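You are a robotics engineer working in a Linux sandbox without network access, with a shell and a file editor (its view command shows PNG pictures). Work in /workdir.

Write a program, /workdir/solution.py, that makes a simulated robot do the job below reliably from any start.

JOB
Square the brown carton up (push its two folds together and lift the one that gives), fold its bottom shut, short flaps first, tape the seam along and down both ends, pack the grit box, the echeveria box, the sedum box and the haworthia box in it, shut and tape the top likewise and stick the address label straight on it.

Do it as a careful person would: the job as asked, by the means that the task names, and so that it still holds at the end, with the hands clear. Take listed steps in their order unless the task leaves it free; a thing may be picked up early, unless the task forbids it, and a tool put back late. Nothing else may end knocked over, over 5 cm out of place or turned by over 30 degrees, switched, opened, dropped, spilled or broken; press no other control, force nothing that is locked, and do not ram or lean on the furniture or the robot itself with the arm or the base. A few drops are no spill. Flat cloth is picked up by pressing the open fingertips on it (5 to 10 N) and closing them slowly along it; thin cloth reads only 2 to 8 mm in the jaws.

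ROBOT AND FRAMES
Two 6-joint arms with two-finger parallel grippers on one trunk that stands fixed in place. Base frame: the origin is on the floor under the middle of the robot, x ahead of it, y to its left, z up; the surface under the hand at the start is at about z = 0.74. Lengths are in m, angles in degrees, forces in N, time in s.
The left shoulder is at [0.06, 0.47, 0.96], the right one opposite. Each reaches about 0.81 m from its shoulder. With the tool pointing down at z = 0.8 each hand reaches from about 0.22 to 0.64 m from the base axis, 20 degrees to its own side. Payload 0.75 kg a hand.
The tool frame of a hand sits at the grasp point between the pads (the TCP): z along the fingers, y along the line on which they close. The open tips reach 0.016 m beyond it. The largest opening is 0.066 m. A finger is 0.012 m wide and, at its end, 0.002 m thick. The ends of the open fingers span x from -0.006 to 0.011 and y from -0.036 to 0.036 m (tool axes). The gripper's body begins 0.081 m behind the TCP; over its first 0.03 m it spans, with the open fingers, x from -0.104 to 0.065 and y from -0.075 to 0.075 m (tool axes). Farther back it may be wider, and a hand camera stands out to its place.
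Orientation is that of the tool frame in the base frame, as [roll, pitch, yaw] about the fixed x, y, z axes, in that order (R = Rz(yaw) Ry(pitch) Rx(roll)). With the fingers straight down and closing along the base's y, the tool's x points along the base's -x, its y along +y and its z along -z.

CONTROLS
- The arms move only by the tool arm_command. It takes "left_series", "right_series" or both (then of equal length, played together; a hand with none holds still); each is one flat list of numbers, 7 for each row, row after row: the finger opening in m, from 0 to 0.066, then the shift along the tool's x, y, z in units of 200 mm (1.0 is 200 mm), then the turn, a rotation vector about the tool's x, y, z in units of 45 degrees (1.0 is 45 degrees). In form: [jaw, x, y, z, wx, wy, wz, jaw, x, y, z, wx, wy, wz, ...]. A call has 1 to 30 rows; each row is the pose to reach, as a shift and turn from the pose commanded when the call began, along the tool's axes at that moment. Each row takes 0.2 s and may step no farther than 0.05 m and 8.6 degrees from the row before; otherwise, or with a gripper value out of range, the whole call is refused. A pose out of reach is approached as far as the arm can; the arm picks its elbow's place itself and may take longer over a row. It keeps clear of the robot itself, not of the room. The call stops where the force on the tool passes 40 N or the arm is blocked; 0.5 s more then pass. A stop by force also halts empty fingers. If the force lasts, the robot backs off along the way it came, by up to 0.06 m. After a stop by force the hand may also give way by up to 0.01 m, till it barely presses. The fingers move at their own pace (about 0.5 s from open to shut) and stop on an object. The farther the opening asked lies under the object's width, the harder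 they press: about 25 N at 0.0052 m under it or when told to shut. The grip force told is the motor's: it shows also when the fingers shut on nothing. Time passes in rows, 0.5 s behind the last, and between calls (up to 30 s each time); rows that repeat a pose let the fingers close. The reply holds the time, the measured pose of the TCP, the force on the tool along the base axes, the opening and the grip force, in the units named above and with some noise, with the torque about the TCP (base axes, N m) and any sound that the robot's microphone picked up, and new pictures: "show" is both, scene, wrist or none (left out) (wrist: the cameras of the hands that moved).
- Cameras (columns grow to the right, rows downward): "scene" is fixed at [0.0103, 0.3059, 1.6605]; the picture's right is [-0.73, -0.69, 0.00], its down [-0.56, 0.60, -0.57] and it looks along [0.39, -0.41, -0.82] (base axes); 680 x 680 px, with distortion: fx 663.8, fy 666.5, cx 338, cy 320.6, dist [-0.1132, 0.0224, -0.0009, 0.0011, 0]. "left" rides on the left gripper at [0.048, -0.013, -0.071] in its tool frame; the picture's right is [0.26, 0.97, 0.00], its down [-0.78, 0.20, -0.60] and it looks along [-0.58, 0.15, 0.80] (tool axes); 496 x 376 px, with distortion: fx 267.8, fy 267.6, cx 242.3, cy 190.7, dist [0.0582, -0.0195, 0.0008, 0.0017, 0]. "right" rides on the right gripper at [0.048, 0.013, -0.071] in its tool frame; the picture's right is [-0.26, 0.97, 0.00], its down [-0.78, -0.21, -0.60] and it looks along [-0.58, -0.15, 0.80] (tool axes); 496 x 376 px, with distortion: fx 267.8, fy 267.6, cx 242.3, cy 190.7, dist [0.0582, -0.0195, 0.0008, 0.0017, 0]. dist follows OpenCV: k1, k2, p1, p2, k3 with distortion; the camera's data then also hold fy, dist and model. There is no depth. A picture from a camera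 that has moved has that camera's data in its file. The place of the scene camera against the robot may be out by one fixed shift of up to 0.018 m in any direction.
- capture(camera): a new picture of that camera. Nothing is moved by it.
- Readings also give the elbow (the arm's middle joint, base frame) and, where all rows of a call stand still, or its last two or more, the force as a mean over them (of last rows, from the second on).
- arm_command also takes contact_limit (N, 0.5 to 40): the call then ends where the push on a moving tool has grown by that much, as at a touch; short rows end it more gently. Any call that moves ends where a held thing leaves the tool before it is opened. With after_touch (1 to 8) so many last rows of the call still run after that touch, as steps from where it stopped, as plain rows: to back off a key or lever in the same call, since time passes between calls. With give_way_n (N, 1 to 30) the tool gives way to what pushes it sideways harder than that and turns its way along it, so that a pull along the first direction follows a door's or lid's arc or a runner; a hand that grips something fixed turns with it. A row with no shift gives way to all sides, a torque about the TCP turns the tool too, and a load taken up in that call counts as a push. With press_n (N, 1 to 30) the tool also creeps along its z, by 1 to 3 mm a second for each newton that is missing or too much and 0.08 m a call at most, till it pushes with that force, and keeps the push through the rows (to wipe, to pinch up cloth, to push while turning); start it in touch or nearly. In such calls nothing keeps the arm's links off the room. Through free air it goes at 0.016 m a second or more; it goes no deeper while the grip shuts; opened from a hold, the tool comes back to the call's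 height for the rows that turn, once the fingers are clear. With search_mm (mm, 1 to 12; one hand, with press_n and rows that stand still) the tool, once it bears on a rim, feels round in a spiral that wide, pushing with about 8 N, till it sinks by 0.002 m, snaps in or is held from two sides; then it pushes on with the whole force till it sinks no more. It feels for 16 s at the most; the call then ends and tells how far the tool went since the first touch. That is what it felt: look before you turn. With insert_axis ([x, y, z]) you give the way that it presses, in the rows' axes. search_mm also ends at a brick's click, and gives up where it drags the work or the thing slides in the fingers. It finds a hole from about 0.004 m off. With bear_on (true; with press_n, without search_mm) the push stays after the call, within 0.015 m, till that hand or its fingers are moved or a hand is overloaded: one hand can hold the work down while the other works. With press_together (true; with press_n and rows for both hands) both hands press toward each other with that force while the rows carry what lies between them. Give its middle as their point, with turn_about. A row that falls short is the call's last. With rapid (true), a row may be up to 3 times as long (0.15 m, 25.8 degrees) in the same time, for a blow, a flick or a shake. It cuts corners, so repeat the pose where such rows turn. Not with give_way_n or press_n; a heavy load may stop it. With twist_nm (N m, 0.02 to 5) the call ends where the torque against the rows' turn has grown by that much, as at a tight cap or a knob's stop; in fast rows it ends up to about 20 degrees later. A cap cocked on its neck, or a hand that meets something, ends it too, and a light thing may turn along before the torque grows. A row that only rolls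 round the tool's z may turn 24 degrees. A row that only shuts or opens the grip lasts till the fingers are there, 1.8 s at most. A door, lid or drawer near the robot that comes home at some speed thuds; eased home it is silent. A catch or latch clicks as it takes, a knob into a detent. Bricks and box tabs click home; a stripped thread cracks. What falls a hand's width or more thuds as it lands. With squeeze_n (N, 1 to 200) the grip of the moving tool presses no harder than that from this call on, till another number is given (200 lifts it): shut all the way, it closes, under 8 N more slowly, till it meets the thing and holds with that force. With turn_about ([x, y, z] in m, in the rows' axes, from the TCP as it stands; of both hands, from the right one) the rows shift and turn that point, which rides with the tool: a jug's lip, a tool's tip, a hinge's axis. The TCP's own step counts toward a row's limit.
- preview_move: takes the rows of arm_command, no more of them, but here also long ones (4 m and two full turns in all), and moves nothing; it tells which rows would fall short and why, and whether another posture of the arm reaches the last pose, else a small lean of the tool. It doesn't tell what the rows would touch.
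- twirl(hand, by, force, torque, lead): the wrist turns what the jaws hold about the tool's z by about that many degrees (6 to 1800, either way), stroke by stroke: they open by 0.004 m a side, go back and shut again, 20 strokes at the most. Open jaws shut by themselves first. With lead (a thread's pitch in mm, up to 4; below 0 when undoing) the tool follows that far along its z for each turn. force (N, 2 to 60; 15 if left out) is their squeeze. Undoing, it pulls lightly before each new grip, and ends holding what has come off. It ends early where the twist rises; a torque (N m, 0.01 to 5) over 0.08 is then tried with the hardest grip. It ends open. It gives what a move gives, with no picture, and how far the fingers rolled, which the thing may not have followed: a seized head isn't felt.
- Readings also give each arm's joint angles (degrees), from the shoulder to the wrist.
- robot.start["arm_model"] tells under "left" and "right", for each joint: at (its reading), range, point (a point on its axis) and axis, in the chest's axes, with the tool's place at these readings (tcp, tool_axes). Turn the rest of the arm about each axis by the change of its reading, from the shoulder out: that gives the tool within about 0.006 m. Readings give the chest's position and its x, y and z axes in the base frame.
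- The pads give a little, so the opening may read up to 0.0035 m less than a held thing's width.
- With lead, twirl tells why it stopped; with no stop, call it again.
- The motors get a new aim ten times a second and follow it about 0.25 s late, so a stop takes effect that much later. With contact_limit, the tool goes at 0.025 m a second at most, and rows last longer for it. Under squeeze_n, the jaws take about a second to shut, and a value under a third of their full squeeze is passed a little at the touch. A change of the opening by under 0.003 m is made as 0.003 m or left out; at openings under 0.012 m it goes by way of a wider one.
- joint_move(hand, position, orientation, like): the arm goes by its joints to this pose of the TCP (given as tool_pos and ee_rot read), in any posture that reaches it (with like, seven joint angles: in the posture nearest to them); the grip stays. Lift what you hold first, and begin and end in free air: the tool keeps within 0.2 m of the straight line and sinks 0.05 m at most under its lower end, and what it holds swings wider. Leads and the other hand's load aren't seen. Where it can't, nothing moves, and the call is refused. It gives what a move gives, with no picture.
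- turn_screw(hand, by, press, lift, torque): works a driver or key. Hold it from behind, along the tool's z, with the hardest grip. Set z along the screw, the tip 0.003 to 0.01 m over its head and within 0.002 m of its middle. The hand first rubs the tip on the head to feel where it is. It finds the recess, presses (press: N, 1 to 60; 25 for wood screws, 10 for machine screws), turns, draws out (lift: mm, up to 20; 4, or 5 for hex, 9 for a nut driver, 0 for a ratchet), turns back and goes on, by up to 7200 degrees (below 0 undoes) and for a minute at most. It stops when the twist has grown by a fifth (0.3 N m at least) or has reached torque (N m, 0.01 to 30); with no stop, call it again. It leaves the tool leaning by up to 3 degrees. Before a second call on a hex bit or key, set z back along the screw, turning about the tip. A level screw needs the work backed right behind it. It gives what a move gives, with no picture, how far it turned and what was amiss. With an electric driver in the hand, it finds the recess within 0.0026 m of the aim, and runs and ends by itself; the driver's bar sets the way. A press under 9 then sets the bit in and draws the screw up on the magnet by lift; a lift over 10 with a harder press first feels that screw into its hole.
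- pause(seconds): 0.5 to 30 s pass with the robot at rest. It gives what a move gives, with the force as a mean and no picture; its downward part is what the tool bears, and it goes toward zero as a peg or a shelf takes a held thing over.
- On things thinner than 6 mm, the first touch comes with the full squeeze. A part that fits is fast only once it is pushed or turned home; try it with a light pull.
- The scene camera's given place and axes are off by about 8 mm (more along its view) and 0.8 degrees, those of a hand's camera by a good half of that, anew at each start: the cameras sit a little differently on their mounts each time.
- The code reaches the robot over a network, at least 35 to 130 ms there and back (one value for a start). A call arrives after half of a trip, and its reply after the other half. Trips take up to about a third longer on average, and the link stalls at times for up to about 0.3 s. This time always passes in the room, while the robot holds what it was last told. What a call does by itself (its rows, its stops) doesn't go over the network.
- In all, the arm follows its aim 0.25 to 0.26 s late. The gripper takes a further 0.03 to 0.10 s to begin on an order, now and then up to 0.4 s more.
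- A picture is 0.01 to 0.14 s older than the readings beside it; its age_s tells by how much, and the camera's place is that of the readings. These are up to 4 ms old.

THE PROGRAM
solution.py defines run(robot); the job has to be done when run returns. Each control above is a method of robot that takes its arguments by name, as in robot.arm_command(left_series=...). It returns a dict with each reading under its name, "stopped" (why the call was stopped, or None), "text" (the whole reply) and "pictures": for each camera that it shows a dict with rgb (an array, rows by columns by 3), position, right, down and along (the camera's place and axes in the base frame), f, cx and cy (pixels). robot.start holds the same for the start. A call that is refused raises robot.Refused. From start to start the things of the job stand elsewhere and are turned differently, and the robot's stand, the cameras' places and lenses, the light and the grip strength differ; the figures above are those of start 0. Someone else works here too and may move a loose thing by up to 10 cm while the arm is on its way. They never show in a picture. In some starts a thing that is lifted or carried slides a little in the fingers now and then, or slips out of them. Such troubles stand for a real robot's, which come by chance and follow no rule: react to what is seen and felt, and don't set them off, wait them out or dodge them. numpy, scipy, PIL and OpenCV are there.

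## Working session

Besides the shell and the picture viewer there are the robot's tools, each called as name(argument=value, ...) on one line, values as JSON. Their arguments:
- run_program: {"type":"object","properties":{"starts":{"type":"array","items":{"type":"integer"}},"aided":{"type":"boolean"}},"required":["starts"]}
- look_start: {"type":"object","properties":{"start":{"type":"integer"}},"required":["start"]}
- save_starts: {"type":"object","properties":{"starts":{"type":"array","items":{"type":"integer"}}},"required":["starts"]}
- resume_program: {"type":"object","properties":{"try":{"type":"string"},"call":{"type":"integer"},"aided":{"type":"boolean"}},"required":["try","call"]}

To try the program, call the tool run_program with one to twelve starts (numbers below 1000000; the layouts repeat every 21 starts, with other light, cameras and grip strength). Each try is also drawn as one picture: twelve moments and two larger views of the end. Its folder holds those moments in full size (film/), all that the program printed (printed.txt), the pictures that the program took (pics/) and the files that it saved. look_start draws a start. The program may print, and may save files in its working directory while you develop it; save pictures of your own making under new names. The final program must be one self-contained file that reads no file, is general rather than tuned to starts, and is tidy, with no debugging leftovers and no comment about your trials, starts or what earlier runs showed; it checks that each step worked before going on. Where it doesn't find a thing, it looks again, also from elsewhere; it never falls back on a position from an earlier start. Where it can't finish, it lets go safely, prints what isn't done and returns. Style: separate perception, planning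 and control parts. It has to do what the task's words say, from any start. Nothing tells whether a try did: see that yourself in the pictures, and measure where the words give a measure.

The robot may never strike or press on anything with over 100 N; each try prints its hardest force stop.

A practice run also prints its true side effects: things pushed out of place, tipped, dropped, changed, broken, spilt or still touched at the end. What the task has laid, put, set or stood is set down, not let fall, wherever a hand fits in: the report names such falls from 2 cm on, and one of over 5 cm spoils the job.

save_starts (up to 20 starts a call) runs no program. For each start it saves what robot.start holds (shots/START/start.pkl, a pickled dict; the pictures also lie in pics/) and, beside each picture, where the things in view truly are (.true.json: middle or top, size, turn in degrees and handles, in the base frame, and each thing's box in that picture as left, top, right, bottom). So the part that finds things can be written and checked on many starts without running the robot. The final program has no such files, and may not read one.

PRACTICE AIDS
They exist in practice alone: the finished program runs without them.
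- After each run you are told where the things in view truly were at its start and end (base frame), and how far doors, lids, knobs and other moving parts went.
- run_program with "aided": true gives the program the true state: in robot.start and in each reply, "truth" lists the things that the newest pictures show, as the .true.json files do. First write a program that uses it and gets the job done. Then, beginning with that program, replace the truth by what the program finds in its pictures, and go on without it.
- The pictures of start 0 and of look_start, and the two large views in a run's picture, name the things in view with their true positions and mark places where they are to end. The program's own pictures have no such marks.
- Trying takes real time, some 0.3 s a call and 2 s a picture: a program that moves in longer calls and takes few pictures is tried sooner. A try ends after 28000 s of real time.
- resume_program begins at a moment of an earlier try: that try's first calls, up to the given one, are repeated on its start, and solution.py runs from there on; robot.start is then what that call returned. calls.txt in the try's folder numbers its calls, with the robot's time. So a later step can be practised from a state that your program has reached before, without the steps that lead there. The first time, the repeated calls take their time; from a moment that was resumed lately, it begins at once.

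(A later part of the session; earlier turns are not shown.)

```bash
cd /workdir && cat src/5_job.py
```

```text
# ----------------------------------------------------------------------------
# The job
# ----------------------------------------------------------------------------

def check(condition, trouble):
    if not condition:
        raise Failure(trouble)


class Worker:
    """Moving about, looking, and keeping track of the things."""

    def __init__(self, robot):
        self.arms = Arms(robot, Calibration())
        self.scene = Scene()

    @property
    def things(self):
        return self.scene.things

    @property
    def carton(self):
        return self.scene.carton

    @property
    def rim(self):
        return self.scene.carton.rim

    def set_flaps(self, angles):
        self.scene.carton = self.carton.with_flaps(angles)

    def blocks(self, *without):
        unknown = [] if self.scene.table else [Block(vec(0.5, 0, 0.78), np.eye(3), vec(0.6, 1.6, 0.08))]
        return BACKDROP + unknown + self.scene.blocks(*without)

    def room(self, hand):
        return Room(self.blocks(), self.arms.spheres(OTHER[hand]))

    def idle(self, hands=HANDS):
        """Those of the hands that neither hold nor press on anything."""
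        return [hand for hand in hands
                if not self.arms.load[hand].weight and not self.arms.goal(hand).push.any()]

    def reach(self, hand, way, *without, shoo=False):
        """Bring the hand to the start of the way, in the posture that follows it best.
        With `shoo`, the other hand makes room for it."""
        q, comfort = best_posture(hand, way)
        check(comfort > -9, f"the {hand} arm cannot follow its way from {np.round(way[0].p, 2)}")
        if way[0].jaw != self.arms.goal(hand).jaw:
            self.arms.grip(hand, way[0].jaw, rows=1)
        other = self.arms.spheres(OTHER[hand])
        if shoo and Room([], other).gap(*self.arms.spheres(hand, q), table=False) < 0.02:
            self.park(OTHER[hand])
        self.arms.travel(hand, q, self.blocks(*without))

    def park(self, *hands):
        for hand in self.idle(hands or HANDS):
            if np.abs(self.arms.state[hand].q - PARKED[hand]).max() > 5:
                self.arms.travel(hand, PARKED[hand], self.blocks())

    def view_from(self, hand, goal):
        """The hand's view from a pose, in a list that is empty where there is no such pose."""
        if goal is None:
            return []
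        self.reach(hand, [goal], shoo=True)
        return [self.arms.view(hand)]

    def look_at(self, target, aside=0):
        """Views of a place from the idle hands and from the scene camera."""
        views = []
        for hand in self.idle():
            room = Room(self.blocks()) if self.idle([OTHER[hand]]) else self.room(hand)
            views += self.view_from(hand, best_viewpoint(hand, target, aside, room))
        return views + [self.arms.view("scene")]

    def overview(self, turn=0):
        """Views of the whole table."""
        views = []
        for hand, x, y, azimuth, dip, distance in OVERVIEWS:
            self.park(OTHER[hand])
            goal = viewpoint(vec(x, y, TABLE), azimuth + turn, dip, distance)
            if self.idle([hand]) and merit(hand, [goal], self.room(hand)) > 0:
                views += self.view_from(hand, goal)
        self.park()
        return views + [self.arms.view("scene")]

    def survey(self):
        """Calibrate the arms and the cameras, and find everything."""
        arms, scene = self.arms, self.scene
        self.park()
        views = [arms.view("scene")]
        for hand in HANDS:
            for q in SURVEY[hand]:
                arms.travel(hand, vec(*q), self.blocks())
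                views.append(arms.view(hand))
            self.park(hand)
        check(arms.calibration.solve(views), "the pictures share too few features to calibrate by")
        arms.calibration.balance(views)
        for hand in HANDS:
            arms.rest_here(hand)
        views += self.overview()
        scene.table = find_table(views)
        for name in ("flat", "gun", "label", *reversed(BOX_SIZES)):
            if not scene.find(name, views):
                self.search(name)

    def search(self, name):
        """Look for a thing round its last place, and then all over the table."""
        if name in self.things:
            views = self.look_at(self.things[name].centre)
            if self.scene.find(name, self.scene.uncluttered(views), 0.13):
                return
        for turn in (0, 25, -25):
            if self.scene.find(name, self.scene.uncluttered(self.overview(turn))):
                return
        raise Failure(f"the {name} cannot be found")

    def see_carton(self, *others):
        """Find the carton as it is thought to be, or in one of the other states."""
        for aside in (0, 30, -30):
            views = self.look_at(vec(*self.carton.pose[:2], TABLE + 0.1), aside)
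            cover = self.scene.cover(views)
            carton, sureness = max((find_carton(cover, carton) for carton in (self.carton, *others)),
                                   key=lambda found: cover.score(found[0].plates()))
            if sureness > 1:
                self.scene.carton = carton
                self.scene.update(views)
                return views
        raise Failure("the carton cannot be found")

    def arrive(self, ways):
        """Bring the hands to the starts of their ways, with an idle one out of the way."""
        for hand in HANDS:
            if hand not in ways:
                self.park(hand)
        for k, (hand, way) in enumerate(ways.items()):
            self.reach(hand, way, shoo=k == 0)

    def approach(self, name, **ways):
        """Bring the hands to their ways' starts and look at the thing from there.
        False if the thing is no longer where the ways were planned for."""
        self.arrive(ways)
        planned, cameras = self.things[name], (*HANDS, "scene") if name == "flat" else ways
        seen, sureness = self.scene.refit(name, self.scene.uncluttered(map(self.arms.view, cameras)))
        if sureness > 1 and is_near(pose_of(seen), pose_of(planned), 0.012, 5 if name == "flat" else 10):
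            self.things[name] = planned if name == "flat" else seen
            return True
        self.search(name)
        if not is_near(pose_of(self.things[name]), pose_of(planned), 0.008, 3 if name == "flat" else 6):
            return False
        self.arrive(ways)
        return True

    def holds(self, hand, width):
        return width - 0.006 < self.arms.opening(hand) < min(width + 0.012, OPEN - 0.004)

    def let_go(self, hand, *way, jaw=OPEN):
        self.arms.grip(hand, jaw)
        self.arms.load[hand] = Load()
        self.arms.end_trail(hand)
        self.arms.move(**{hand: [replace(goal, jaw=jaw) for goal in way]}, speed=0.1)
        self.arms.end_trail(hand)


class BoxSteps(Worker):
    """Putting boxes aside and packing them."""
    held_box = None         # the hand, the name and the grasp

    def boxes(self):
        return [name for name in BOX_SIZES if name in self.things]

    def take_box(self, hand, name, grasp):
        """Lift the box; False if it was not where it had been, or did not stay in the fingers."""
        arms = self.arms
        if not self.approach(name, **{hand: grasp.way(self.things[name])}):
            return False
        box = self.things[name]
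        way = grasp.way(box)
        arms.move(**{hand: way}, speed=0.08)
        if arms.grip(hand, 0.0, BOX_SQUEEZE, 6) > box.size[1] - 0.008:
            held = grasp.held(box.size)
            arms.load[hand] = Load(1.2, held.centre, outline=held.lattice())
            self.held_box = hand, name, grasp
            arms.end_trail(hand)
            arms.move(**{hand: replace(way[0], jaw=0.0)}, speed=0.08)
            arms.end_trail(hand)
            if self.holds(hand, box.size[1]):
                return True
        self.held_box = None
        self.let_go(hand, way[0])
        self.search(name)
        return False

    def put_box(self, way, jaw=OPEN):
        """Set the held box down at the way's end; False if it was lost before."""
        hand, name, _ = self.held_box
        arms, way, width = self.arms, [replace(goal, jaw=0.0) for goal in way], self.things[name].size[1]
        self.reach(hand, way, name)
        if self.holds(hand, width):
            arms.move(**{hand: way[:-1]}, speed=0.1)
            arms.move(**{hand: way[-1].shifted(-0.002 * UP)}, speed=0.05)
            check(arms.lag(hand)[2] > -0.015, f"the {name} box does not go down to its place")
        else:
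            way = way[:1] * 2
        held, self.held_box = self.holds(hand, width), None
        self.let_go(hand, *way[-2::-1], jaw=jaw)
        return held

    def put_box_back(self):
        if self.held_box:
            _, name, grasp = self.held_box
            self.put_box(grasp.settled().way(self.things[name]))

    def transfer(self, name, spots, obstacles):
        """Take a box to the best of the rated spots; False if no hand can."""
        plan = best_transfer(self.things[name], spots, Room(obstacles))
        if plan is not None and self.take_box(plan[0], name, plan[1]):
            if self.put_box(plan[1].settled().way(plan[2])):
                self.things[name] = plan[2]
            else:
                self.search(name)
        return plan is not None

    def put_one_aside(self, area):
        """Take one box out of the area, or from where the carton will bar it; False if none is there."""
        later = Carton("upright", pose_of(WORK_PLACE), 0, SPREAD_FLAPS).plates()
        for name in self.boxes():
            box, others = self.things[name], self.blocks(name, "flat", "carton")
            if (clash(area, [box], 0.005)
                    or not any(rated_grasps(hand, box, MOVING_GRASPS, Room(others + later))
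                               for hand in HANDS)):
                for barred in (self.blocks(name, "flat") + area + later, self.blocks(name) + [box]):
                    if self.transfer(name, spare_spots(box, self.scene.table, Room(barred)),
                                     self.blocks(name)):
                        return True
        return False

    def clear(self, area):
        for _ in range(6):
            if not clash(area, [self.things[name] for name in self.boxes()], 0.005):
                return
            self.put_one_aside(area)
        raise Failure("a box stays in the way")

    def pack(self, name):
        for _ in range(6):
            box, others = self.things[name], self.blocks(name)
            grasps = rated_grasps("right", box, PACKING_GRASPS, Room(others))
            if not grasps:
                check(self.transfer(name, handover_spots(box.size, self.scene.table, Room(others)), others)
                      or self.transfer(name, spare_spots(box, self.scene.table, Room(others)), others),
                      f"no hand can take the {name} box")
            elif self.take_box("right", name, grasps[0][1]):
                held = grasps[0][1].held(box.size)
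                way = packing_way(self.rim, list(BOX_SIZES).index(name), held)
                self.put_box(way, box.size[1] + 0.008)
                if self.is_packed(name, way[-1].p + way[-1].R @ held.centre):
                    del self.things[name]
                    return
                self.search(name)
        raise Failure(f"the {name} box could not be packed")

    def is_packed(self, name, centre):
        place = standing_at((*centre[:2], self.rim.yaw), self.things[name].size)
        if box_share([self.arms.view("right")], name, place) > 0.3:
            return True
        above = viewpoint(self.rim.at(0, 0, -0.05), self.rim.yaw + 90, 82, 0.28, 24)
        return box_share(self.view_from("right", above), name, place) > 0.2


class CartonSteps(BoxSteps):
    """Squaring, folding and turning the carton."""

    def begin(self, **ways):
        """Bring the hands to the starts of their ways, and see that the carton has stayed."""
        self.arrive(ways)
        planned = self.carton.pose
        cover = self.scene.cover([self.arms.view(name) for name in (*ways, "scene")])
        seen, sureness = find_carton(cover, self.carton, rigid=True)
        if sureness < 1 or not is_near(seen.pose, planned, 0.012, 5):
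            self.see_carton()
            check(is_near(self.carton.pose, planned, 0.008, 4), "the carton has moved")
            self.arrive(ways)

    def place_flat(self):
        """Clear the table's middle and draw the flat carton there."""
        effort = 0.02
        for _ in range(12):
            flat = self.things["flat"]
            place = squaring_place(flat, gun_blocks(self.things["gun"]) + [feeder_of(self.things["label"])],
                                   [self.things[name] for name in self.boxes()], effort)
            if place is None:
                break
            if self.put_one_aside([squaring_lane(place), *slide_track(flat, place), *WORK_AREA]):
                continue
            if place is flat:
                return
            ways = sliding_ways(flat, place, Room(self.blocks("flat")))
            if self.approach("flat", **ways):
                for part, speed in ((slice(2), 0.1), (slice(2, 6), 0.03), (slice(6, 7), 0.1)):
                    self.arms.move(**{hand: way[part] for hand, way in ways.items()}, speed=speed, spin=12)
                self.things["flat"], effort = place, 2 * effort
                self.search("flat")
        raise Failure("there is no room to square the carton")

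    def open_flat(self, jaw, force):
        """Push the folds together and lift the right one upright, if it gives."""
        arms = self.arms
        self.place_flat()
        base = lower_wall(self.things["flat"])
        legs = pushing_legs(base, jaw)
        if not self.approach("flat", left=goals_of(legs, "left"),
                             right=goals_of(legs, "right") + overbending_way(base, 20, 140)):
            return
        arms.perform(legs)
        tips = [(arms.pose(hand).tip - base.centre) @ base.R for hand in HANDS]
        base = replace(base, centre=base.at((tips[0][0] + tips[1][0] - WIDTH) / 2, 0, 0))
        span = norm(tips[1] - tips[0])
        if span > FLAT[0] - 0.008:
            arms.move(**lifting_leg(base, jaw, (5, 6, 6.5, 7, 12, 20, 28), force))
        shortening = span - norm(arms.pose("right").tip - arms.pose("left").tip)
        if 0.006 < shortening < 0.035:
            arms.move(**lifting_leg(base, jaw, (34, 40, 48, 55, 60, 70, 78, 84, 90)))
            del self.things["flat"]
            self.scene.carton = Carton("lying", pose_of(base))
        else:
            arms.move(left=fold_stop(base, 0, jaw), right=fold_pusher(base, 0.27, 0.012, 0), speed=0.03)
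            arms.move(right=[fold_pusher(base, 0.285, z, 0) for z in (0.012, 0.09)], speed=0.06)
        arms.move(left=[fold_stop(base, 0, jaw).shifted(base.way(-back, 0, rise))
                        for back, rise in ((0.012, 0.002), (0.02, 0.015), (0.1, 0.12))], speed=0.08)
        self.park("left")
        if self.carton is None:
< truncated lines 333-352 >
...pose[2]), np.zeros(3))
            base = replace(base, centre=base.at(-WIDTH / 2 * sin(self.carton.skew), 0, 0))
            start = 85 - self.carton.skew
            beside = fold_lifter(base, start).shifted(base.way(0.04, 0, 0.05))
            self.begin(right=[beside] + overbending_way(base, start, 146))
            self.overbend(base, start, 146)
        check(abs(self.carton.skew) < 10, "the carton is not square")

    def stand(self):
        if self.carton.stance != "lying":
            return
        self.clear(WORK_AREA)
        arms, lying = self.arms, self.carton
        enter, carry, leave = standing_ways(self.rim, WORK_PLACE)
        self.begin(right=enter + carry + leave)
        arms.move(right=enter[1:], speed=0.08)
        check(arms.grip("right", 0.0) > 0.001, "the fingers have missed the carton's wall")
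        arms.move(right=carry[:-1], speed=0.08, spin=25)
        arms.move(right=carry[-1], speed=0.03)
        self.scene.carton = Carton("bottom up", pose_of(WORK_PLACE), lying.skew)
        self.let_go("right", *leave, jaw=0.03)
        self.see_carton(lying)
        check(self.carton.stance != "lying", "the carton does not stand")

    def centre_carton(self):
        """Slide the standing carton back to the work place, if it has left that."""
        place = pose_of(WORK_PLACE)
        if is_near(self.carton.pose, place, 0.022, 8):
            return
        self.clear(WORK_AREA)
        ways = {hand: shifting_way(hand, self.carton.pose, place, Room(self.blocks("carton")))
                for hand in HANDS}
        self.begin(**ways)
        self.arms.move(**ways, speed=0.04, spin=15)
        self.scene.carton = replace(self.carton, pose=place)
        self.see_carton()
        check(is_near(self.carton.pose, place, 0.025, 10), "the carton is not at the work place")

    def fold_short_flaps(self):
        if max(self.carton.flaps[FAR], self.carton.flaps[NEAR]) > 30:
            return
        self.centre_carton()
        arms, most = self.arms, 126 if self.carton.stance == "upright" else 135
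        ways = {hand: short_flap_way(self.rim, hand, most) for hand in HANDS}
        self.begin(**ways)
        arms.move(**{hand: ways[hand][1] for hand in HANDS})
        arms.move(**{hand: ways[hand][2:-3] for hand in HANDS}, speed=0.06)
        arms.pause(10)
        arms.move(**{hand: ways[hand][-3:] for hand in HANDS}, speed=0.06)
        self.set_flaps({RIGHT: 75, LEFT: 75})
        self.see_carton()
        check(min(self.carton.flaps[RIGHT], self.carton.flaps[LEFT]) > 50, "a short flap still stands up")

    def fold_far_flap(self):
        """Ends with the left hand holding that flap over the short ones."""
        arms, rim, start = self.arms, self.rim, self.carton.flaps[FAR]
        enter = [flap_pinch(rim, start, 0.05, back) for back in (0.07, 0)]
        fold = [flap_pinch(rim, angle, 0.0) for angle in np.linspace(start, 39, 5)]
        further = [flap_pinch(rim, angle, 0.0) for angle in (52, 65)]
        wedge = wedge_way(rim)[:3 if max(start, self.carton.flaps[NEAR]) < 30 else 1]
        self.begin(left=enter + fold + further, right=wedge)
        arms.move(left=enter, speed=0.06)
        arms.move(right=wedge, speed=0.06)
        check(arms.grip("left", 0.0) > 0.001, "the fingers have missed the far flap")
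        arms.move(left=fold, speed=0.04, spin=20)
        arms.move(right=wedge[::-1], speed=0.08)
        arms.move(left=further, speed=0.04, spin=20)
        self.set_flaps({FAR: 65})

    def fold_near_flap(self):
        """Ends with the right hand holding that flap down, and the left one free."""
        arms, rim, pinch = self.arms, self.rim, self.arms.goal("left")
        near = near_flap_way(rim, self.carton.flaps[NEAR])
        self.reach("right", near)
        arms.move(right=near[1])
        arms.move(right=near[2:-1], left=[against(pinch, goal) for goal in near[2:-1]], speed=0.05)
        arms.move(left=flap_pinch(rim, 42, 0.0), spin=20)
        self.let_go("left", flap_pinch(rim, 42, 0.02, 0.07), jaw=0.02)
        self.set_flaps({FAR: 40, NEAR: 90})
        return near[-1]

    def fold_long_flaps(self):
        """Ends with the left hand holding both flaps down."""
        arms, away = self.arms, None
        self.centre_carton()
        if min(self.carton.flaps[FAR], self.carton.flaps[NEAR]) < 30:
            self.fold_far_flap()
            away = self.fold_near_flap()
        press = seam_press_way(self.rim)
        self.reach("left", press + steady_way(self.rim), shoo=True)
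        arms.move(left=press, speed=0.08)
        if away:
            arms.move(right=away)
        self.set_flaps(dict.fromkeys(range(4), 90))
        views = self.look_at(self.rim.at(0, 0, -0.03)) + [arms.view("left")]
        seen, sureness = find_carton(self.scene.cover(views), self.carton)
        check(arms.lag("left")[2] > -0.012 and min(seen.flaps) > 45, "the flaps do not lie flat")
        if sureness > 1:
            self.scene.carton = replace(self.carton, pose=seen.pose)

    def turn_over(self):
        if self.carton.stance != "bottom up":
            return
        self.centre_carton()
        self.clear(WORK_AREA)
        ways, before = turning_ways(self.rim, WORK_PLACE), self.carton
        self.begin(**{hand: [goal for way in ways.values() for goal in way[hand]] for hand in HANDS})
        for name, way in ways.items():
            self.arms.move(**way, speed=0.025 if name in ("clamp", "down") else 0.07, spin=30)
        self.scene.carton = Carton("upright", pose_of(WORK_PLACE))
        views = self.see_carton()
        if tape_share(views, self.rim, -1, np.linspace(0.065, 0.085, 4)) == 0:
            self.scene.carton = replace(before, pose=self.carton.pose)
            raise Failure("the carton has not turned over")

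    def spread_flaps(self):
        self.centre_carton()
        arms, ways = self.arms, {hand: spreading_way(self.rim, hand) for hand in HANDS}
        self.begin(**ways)
        arms.move(**{hand: ways[hand][1] for hand in HANDS}, speed=0.08)
        arms.lead(6, **{hand: ways[hand][2:-2] for hand in HANDS})
        arms.pause(5)
        arms.move(**{hand: ways[hand][-2:] for hand in HANDS}, speed=0.06)
        self.scene.carton = replace(self.carton, flaps=SPREAD_FLAPS)
        self.see_carton()
        check(self.carton.flaps[FAR] < -8 and self.carton.flaps[NEAR] < -25, "a long flap still stands up")


class SealingSteps(CartonSteps):
    """Taping and labelling."""
    held_gun = None         # in the tool's axes
    gun_home = None

    def take_gun(self):
        arms = self.arms
        for _ in range(4):
            if self.approach("gun", right=gun_lift(gun_grip(self.things["gun"]))[::-1]):
                up = gun_lift(gun_grip(self.things["gun"]))
                arms.move(right=up[::-1], speed=0.08)
                arms.grip("right", 0.0, rows=5)
                if self.holds("right", 0.022):
                    break
                self.let_go("right", *up[1:], jaw=0.045)
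                self.search("gun")
        else:
            raise Failure("the fingers do not get hold of the tape gun")
        self.gun_home = self.gun_home or self.things["gun"]
        self.hold_gun(gripped_gun())
        arms.end_trail("right")
        arms.move(right=[replace(goal, jaw=0.0) for goal in up], speed=0.04)

    def hold_gun(self, held):
        self.held_gun = held
        outline = np.vstack([block.lattice(0.07) for block in gun_blocks(held)])
        self.arms.load["right"] = Load(GUN_WEIGHT, held.at(*GUN_CENTRE), held.at(*ROLLER), outline)

    def check_gun(self):
        if not self.holds("right", 0.022):
            self.held_gun, self.arms.load["right"] = None, Load()
            raise Failure("the tape gun has left the hand")

    def see_held_gun(self):
        """Hold the gun up beside the carton and see how it sits in the fingers."""
        self.check_gun()
        self.arms.glide("right", gun_goal(self.held_gun, self.rim, *TAPING["bring"][0]), self.blocks("gun"))
        self.check_gun()
        views = [self.arms.view(name) for name in ("left", "scene")]
        held, sureness = find_held_gun(views, self.arms.pose("right"), gripped_gun())
        if sureness > 1:
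            self.hold_gun(held)

    def roll(self, lane, stretch, speed=0.04):
        self.arms.move(right=gun_way(self.held_gun, lane, *TAPING[stretch]), speed=speed, spin=20)
        self.check_gun()

    def roll_and_feel(self, lane, stretch):
        """Roll, and return the lane as it lies by the face that the roller has come to press on."""
        self.roll(lane, stretch)
        goal, moved = self.arms.goal("right"), 0.0
        along = unit(goal.push)
        for _ in range(3):
            step = np.clip(moved - self.arms.lag("right") @ along, -0.015, 0.02) - moved
            if abs(step) < 0.002:
                break
            moved += step
            self.arms.move(right=replace(goal, p=goal.p + moved * along), speed=0.03)
        return replace(lane, centre=lane.centre + moved * along)

    def put_gun_back(self):
        if self.held_gun is None:
            return
        self.see_held_gun()
        arms, up = self.arms, gun_lift(carrying(self.held_gun, self.gun_home))
        arms.glide("right", up[-1], self.blocks("gun"))
        arms.move(right=up[:0:-1], speed=0.08)
        arms.move(right=up[0], speed=0.02)
        self.check_gun()
        self.things["gun"], self.gun_home, self.held_gun = self.gun_home, None, None
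        self.let_go("right", *up[1:], jaw=0.045)

    def roll_tape(self):
        """Begins with the left hand holding the flaps down."""
        arms, rim = self.arms, self.rim
        pressed, steady = arms.goal("left"), steady_way(rim)
        self.roll(rim, "bring", 0.12)
        lane = self.roll_and_feel(rim, "start")
        lane = self.roll_and_feel(lane, "climb")
        self.roll(lane, "first half")
        arms.move(left=[pressed.shifted(0.02 * UP), pressed.shifted(rim.way(-0.02, 0.06, 0.03), jaw=0.0)]
                  + steady, speed=0.08)
        lane = self.roll_and_feel(lane, "second half")
        for deeper in (0, 0.005):
            arms.heard = ""
            self.roll(replace(lane, centre=lane.at(deeper, 0, 0)), "descend", 0.025)
            if "rip" in arms.heard:
                break
        self.roll(lane, "cut")
        if "snap" not in arms.heard:
            self.roll(lane, "cut deeper")
        self.roll(lane, "leave", 0.1)
        arms.move(left=steady[::-1], speed=0.08)
        arms.trail.clear()

    def seal(self):
        self.fold_long_flaps()
        self.take_gun()
        self.see_held_gun()
        self.roll_tape()
        self.put_gun_back()
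        views = self.see_carton()
        views += self.view_from("right", end_viewpoint(self.rim, self.room("right")))
        for end, where in ((0, "along the seam"), (-1, "down the left end"), (1, "down the right end")):
            share = tape_share(views, self.rim, end)
            check(share is None or share > 0.7, f"the tape does not run {where}")

    def take_label(self):
        """Peel the label off; returns the ways to go on by."""
        arms, room = self.arms, Room(self.blocks("label", "feeder", "carton"))
        self.park("right")
        self.search("label")
        self.park("right")
        ways = max((label_ways(self.things["label"], self.rim, roll) for roll in (-90, 90)),
                   key=lambda ways: merit("left", sum(ways.values(), []), room))
        self.reach("left", sum(ways.values(), []))
        arms.move(left=ways["enter"], speed=0.06)
        arms.grip("left", 0.0, rows=5)
        arms.move(left=ways["peel"], speed=0.04)
        return ways

    def stick_label(self):
        self.centre_carton()
        arms, ways, rim = self.arms, self.take_label(), self.rim
        arms.move(left=ways["bring"], speed=0.08)
        arms.move(left=ways["lay"], speed=0.03)
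        self.reach("right", [label_press(rim, 0.03, 0.03, rise=0.06), label_press(rim, -0.04, 0.03)])
        arms.move(right=[label_press(rim, 0.03, 0.03, rise=0.01), label_press(rim, 0.03, 0.03)], speed=0.05)
        arms.move(left=ways["leave"], speed=0.03)
        arms.end_trail("left")
        arms.move(right=[label_press(rim, x, 0.03, rise=rise) for x, rise in
                         ((0.03, 0.012), (0, 0.012), (0, 0), (0, 0.012), (-0.038, 0.012), (-0.038, 0),
                          (-0.038, 0.06))], speed=0.05)
        views, rim = self.see_carton(), self.rim
        label, sureness = find_label(views, poses_round(rim.at(0, LABEL_SIDE, 0), 0.04, 0.005,
                                                        rim.yaw - 90 + np.arange(-30, 31, 5)),
                                     rim.centre[2] + CARD - TABLE)
        check(sureness > 1, "the label is not on the carton")
        if abs(wrap(label.yaw - rim.yaw, 180)) < 80:
            print("The label sits askew.")


class Job(SealingSteps):
    """The steps in their order, each tried again where it fails."""

    def steps(self):
        return [("find the things", self.survey),
                ("square the carton up", self.square),
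                ("stand it bottom up", self.stand),
                ("fold the short bottom flaps", self.fold_short_flaps),
                ("shut and tape the bottom", self.seal),
                ("turn the carton over", self.turn_over),
                ("spread the top flaps", self.spread_flaps),
                *((f"pack the {name} box", partial(self.pack, name)) for name in BOX_SIZES),
                ("see where the carton stands", self.see_carton),
                ("fold the short top flaps", self.fold_short_flaps),
                ("shut and tape the top", self.seal),
                ("stick the label on", self.stick_label),
                ("take the hands away", self.park)]

    def withdraw(self):
        """Back out of whatever the hands are at, and put back what they hold."""
        for action in (self.arms.retrace, self.put_box_back, self.put_gun_back, self.park):
            try:
                action()
            except Failure as failure:
                print(f"While backing out, {failure}.")

    def review(self):
        """See how things stand after a failure."""
        if self.carton:
            self.see_carton()
        elif "flat" in self.things:
            self.search("flat")
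        if self.gun_home:
            self.search("gun")

    def attempt(self, what, step, tries=4):
        for k in range(tries):
            self.arms.trail.clear()
            try:
                if k:
                    self.review()
                step()
                return True
            except Failure as failure:
                print(f"Could not {what}: {failure}.")
                self.withdraw()
        return False


def run(robot):
    job = Job(robot)
    steps = job.steps()
    while steps and job.attempt(*steps[0]):
        del steps[0]
    print("Not done: " + "; ".join(what for what, _ in steps) + "." if steps else "The job is done.")
```

```bash
cd /workdir && sed -n 328,358p src/5_job.py; sed -n 1,190p src/3b_plans.py
```

```text
            arms.move(right=[fold_pusher(base, 0.285, z, 0) for z in (0.012, 0.09)], speed=0.06)
        arms.move(left=[fold_stop(base, 0, jaw).shifted(base.way(-back, 0, rise))
                        for back, rise in ((0.012, 0.002), (0.02, 0.015), (0.1, 0.12))], speed=0.08)
        self.park("left")
        if self.carton is None:
            self.search("flat")
        else:
            self.overbend(base, 100, 140)

    def overbend(self, base, start, most):
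        arms, way = self.arms, overbending_way(base, start, most)
        arms.move(right=way, speed=0.03)
        arms.pause(12)
        off = fold_lifter(base, min(start, 85)).shifted(0.01 * UP)
        arms.move(right=way[-2::-1] + [off, off.shifted(base.way(0.04, 0, 0.05))], speed=0.04)
        arms.end_trail("right")
        self.see_carton()

    def square(self):
        for jaw, force in ((0.0037, 15), (0.003, 20), (0.0045, 20), (0.0037, 22)):
            if self.carton is None:
                self.open_flat(jaw, force)
        check(self.carton, "the flat carton does not open")
        if self.carton.skew > 6:
            base = Block(vec(*self.carton.pose[:2], TABLE), rz(self.carton.pose[2]), np.zeros(3))
            base = replace(base, centre=base.at(-WIDTH / 2 * sin(self.carton.skew), 0, 0))
            start = 85 - self.carton.skew
            beside = fold_lifter(base, start).shifted(base.way(0.04, 0, 0.05))
            self.begin(right=[beside] + overbending_way(base, start, 146))
            self.overbend(base, start, 146)
        check(abs(self.carton.skew) < 10, "the carton is not square")
# ----------------------------------------------------------------------------
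# Planning: the hands' ways through each step
# ----------------------------------------------------------------------------

SURVEY = {
    "left": [(50, 40, 60, -20, 110, 45), (50, 35, 65, -25, 45, 90), (50, 30, 85, -75, 25, 30),
             (70, -5, 115, -55, 65, -45), (75, 25, 95, -70, 90, -115), (35, 25, 65, -15, 95, -95),
             (-15, -20, 150, -110, -70, -155), (50, -15, 140, 0, 20, 90),
             (55, 35, 70, 140, -45, 95)],
    "right": [(65, 35, 55, -10, 90, 0), (60, 45, 55, -60, 85, 30), (35, 45, 65, 70, 60, 50),
              (60, 40, 55, 120, -75, 50), (25, -10, 145, 145, 20, -20), (-20, 15, 95, 75, 75, 0),
              (20, 5, 105, -15, 25, 5), (65, 0, 125, -125, 20, -70), (40, 40, 55, -145, -55, 140)]}
OVERVIEWS = [("right", 0.46, -0.22, 20, 60, 0.38), ("right", 0.5, -0.48, 45, 55, 0.36),
             ("right", 0.46, -0.55, -10, 65, 0.35), ("left", 0.46, -0.1, -45, 50, 0.42),
             ("left", 0.5, 0.14, -25, 65, 0.36), ("left", 0.38, 0.28, -15, 70, 0.36)]
PARKED = {"left": vec(-5, -20, 105, 0, 85, -5), "right": vec(-5, -20, 105, 0, 85, -5)}
WORK_PLACE = Block(vec(0.405, -0.155, TABLE), rz(-48), np.zeros(3))
WORK_AREA = [Block(WORK_PLACE.centre, WORK_PLACE.R, vec(0.25, 0.22, 0.2)),
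             Block(vec(0.29, -0.01, TABLE), np.eye(3), vec(0.12, 0.12, 0.2))]
GUN_CENTRE, GUN_WEIGHT, GUN_GIVE = vec(0.03, 0, 0), 3.8, 6.3
SPREAD_FLAPS = (0, -25, 0, -40)
END = {"left": -1, "right": 1}


def viewpoint(target, azimuth, dip, distance, off=46):
    """A pose that shows the target to the hand's camera, `off` the line of the fingers."""
    R = aim(azimuth, 90 - off - dip)
    return Goal(target - distance * aim(azimuth, 90 - dip)[:, 2] - R @ vec(0.048, 0, -0.071),
                R, OPEN)


def best_viewpoint(hand, target, aside, room):
    """A pose from which the hand sees the target against the table; None if there is none."""
    toward = heading(target - SHOULDER[hand])
    goals = (viewpoint(target, toward + SIDE[hand] * (aside + turn), dip, distance, 24)
             for turn in (0, 20, -25) for dip in (55, 45, 65, 35) for distance in (0.42, 0.35))
    return next((goal for goal in goals if merit(hand, [goal], room) >= 1), None)


def easiest(hand, ways):
    return max(ways, key=lambda way: best_posture(hand, way)[1])


def goals_of(legs, hand):
    """A motion is a list of legs; each holds a speed and the goals of the hands that move."""
    return [goal for leg in legs for goal in leg.get(hand, [])]


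def lower_wall(flat):
    """The middle of the long wall that the flat carton lies on."""
    return Block(flat.at(-WIDTH / 2, 0, -FLAT[2] / 2), flat.R, np.zeros(3))


def squaring_lane(flat):
    """The room that the carton and the left hand take up while it is squared."""
    return Block(flat.at(-0.06, 0, 0), flat.R, vec(0.49, 0.26, 0.2))


def slide_track(flat, place):
    return [standing_at(pose, FLAT) for pose in np.linspace(pose_of(flat), pose_of(place), 4)[1:]]


def clash(blocks, others, margin):
    return any(block.distance(other.lattice(0.02)).min() < margin
               for block in blocks for other in others)


def squaring_place(flat, fixtures, boxes, effort):
    """The flat carton's best place for squaring: in both hands' reach, clear of the fixtures,
    near to where it lies, and with few boxes to be put aside. None if there is none.
    Any shift at all has to be worth the `effort`, a length."""
    def cost(place):
        x, y, yaw = pose_of(lower_wall(place))
        shift = norm(place.centre - flat.centre) + abs(place.yaw - flat.yaw) / 700
        awkward = max(0, abs(x - 0.425) - 0.02) + max(0, abs(y + 0.15) - 0.04)
        awkward += max(0, abs(yaw + 80) - 12) / 500
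        return (shift + effort * (shift > 0) + 5 * awkward
                + 0.05 * sum(clash([squaring_lane(place)], [box], 0) for box in boxes))

    def is_clear(place):
        base, room = lower_wall(place), Room(fixtures)
        leaning = Carton("lying", pose_of(base) - 0.075 * base.R[:, 0], 45).plates()
        return (not clash(slide_track(flat, place), fixtures, 0.004 * (place is not flat))
                and not clash(leaning + [standing_at(pose_of(base), vec(0.27, FLAT[1], 0.15))],
                              fixtures, 0.004)
                and all(merit(hand, [goal.shifted(0.016 * UP) for goal in way], room, True) > 0.5
                        for hand, way in (("left", [fold_stop(base)]),
                                          ("right", [fold_pusher(base, 0.278, 0, 0)]))))

    places = [standing_at((*(vec(x, y, 0) + rz(yaw)[:, 0] * WIDTH / 2)[:2], yaw), FLAT)
              for x, y, yaw in grid_points(np.arange(0.405, 0.47, 0.015),
                                           np.arange(-0.2, -0.07, 0.015), range(-98, -59, 6))]
    return next(filter(is_clear, sorted([flat] + places, key=cost)), None)


def sliding_ways(flat, place, room):
    """The open fingertips pressing on the flat carton and drawing it to its place.
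    It takes both hands to turn it; the right one alone does where the left one has no room."""
    def way(along, across, turn, lean):
        def on(block, force, rise=0.0):
            return touch_goal(block.at(along, across, 0.002 + rise), UP, aim(block.yaw + turn, lean),
                              force, OPEN)

        return [on(flat, 0, 0.08), on(flat, 0, 0.015), on(flat, 0), on(flat, 8),
                on(place, 8), on(place, 0), on(place, 0, 0.08)]

    def best(hand, *choices):
        return max(((merit(hand, [goal.shifted(0.01 * UP) for goal in goals], room), goals)
                    for goals in itertools.starmap(way, itertools.product(*choices))),
                   key=lambda rated: rated[0])

    fit, left = best("left", (-0.12, -0.15), (0, -0.07), (20, 0, 45), (40, 25))
    right = best("right", (0.06, 0.03) if fit > 0 else (0.012,), (0, -0.035), (90,), (0, 10, 20))[1]
    return {"left": left, "right": right} if fit > 0 else {"right": right}


def fold_stop(base, force=0.0, jaw=0.0037):
    """The left fingers on the table as a stop for the left fold. They stand so far apart
    that the upper one meets the fold between its two layers, where a push opens it best."""
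    return tip_goal(base.at(-0.114, 0, 0.002), aim(base.yaw, 35, -90), jaw,
                    0.8 * force * base.R[:, 0] - 8 * UP)


def fold_pusher(base, x, z, force, lean=8, down=0):
    return tip_goal(base.at(x, 0, z), aim(base.yaw + 180, lean, 90), 0.0,
                    -force * base.R[:, 0] - down * UP)


def fold_lifter(base, angle, most=15):
    """The right fingers leading the right fold round its arc."""
    force = np.interp(angle, (12, 28, 40, 55), (most, 10, 5, 3))
    lean = np.interp(angle, (78, 90), (8, -24))
    low = np.interp(angle, (6, 60, 78), (0.003, 0.004, 0.022))
    overhang = 21 - lean
    return fold_pusher(base, 0.114 + 0.147 * cos(angle) + low * sin(overhang),
                       0.002 + 0.147 * sin(angle) - low * cos(overhang), force, lean)


def pushing_legs(base, jaw):
    """Both hands coming down beside the flat carton and pushing its folds together."""
    left = replace(base, centre=base.at(-0.007, 0, 0))
    stop, beside = fold_stop(left, 0, jaw), fold_pusher(base, 0.278, 0.001, 0, down=4)
    return [dict(speed=0.08, left=[stop.shifted(rise * UP) for rise in (0.08, 0.012)],
                 right=[beside.shifted(rise * UP) for rise in (0.08, 0.012)]),
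            dict(speed=0.02, left=[stop], right=[beside]),
            dict(speed=0.015, left=[fold_stop(left, force, jaw) for force in (0, 6, 11)],
                 right=[fold_pusher(left, 0.266, 0.001, 0, down=2),
                        fold_pusher(left, 0.262, 0.002, 6), fold_pusher(left, 0.261, 0.004, 11)])]


def lifting_leg(base, jaw, angles, most=15):
    lift = [fold_lifter(base, angle, most) for angle in angles]
    return dict(speed=0.025, left=[fold_stop(base, norm(goal.push), jaw) for goal in lift], right=lift)


def overbending_way(base, start, most):
    """The right fingers leaning the opened carton far past square, since its creases spring back."""
    return [fold_lifter(base, angle) for angle in np.linspace(start, most, 7)]


def standing_ways(rim, place):
    """The ways into the lying carton's near mouth, and on to stand it with that mouth up."""
    tube = Block(rim.at(0, 0, -HEIGHT / 2), rim.R, vec(LENGTH + 0.005, WIDTH + 0.006, FLAT[1]))
    turn = wrap(place.yaw - tube.yaw)

    def pinch(tube, roll, jaw, back=0.0, tilt=0):
        return tip_goal(tube.at(0, WIDTH / 2, HEIGHT / 2 - 0.017 + back),
                        tube.R @ rx(-tilt) @ aim(0, 0, roll), jaw)

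    def on_the_way(t, lift):
        moved = Block(tube.centre + (place.centre - tube.centre) * t,
                      rz(turn * t) @ tube.R @ rx(-90 * t), tube.size)
        moved.centre[2] += TABLE + lift - moved.corners()[:, 2].min()
        return moved

    def ways(roll):
        return ([pinch(tube, roll, 0.05, 0.105, 25).shifted(0.08 * UP),
                 pinch(tube, roll, 0.05, 0.105, 25), pinch(tube, roll, 0.05, 0.05, 15),
                 pinch(tube, roll, 0.03, 0.02), pinch(tube, roll, 0.03)],
                [pinch(on_the_way(t, 0.015), roll, 0.0) for t in np.linspace(0, 1, 13)]
                + [pinch(on_the_way(1, 0), roll, 0.0)])

    enter, carry = max(map(ways, (0, 180)), key=lambda w: best_posture("right", w[0] + w[1])[1])
    down = carry[-1]
    leave = [Goal(down.p + UP * rise, turned(place.R[:, 1] * lean) @ down.R, 0.03)
             for rise, lean in ((0.02, 0), (0.105, 15))]
    return enter, carry, leave


def short_flap_way(rim, hand, most):
```

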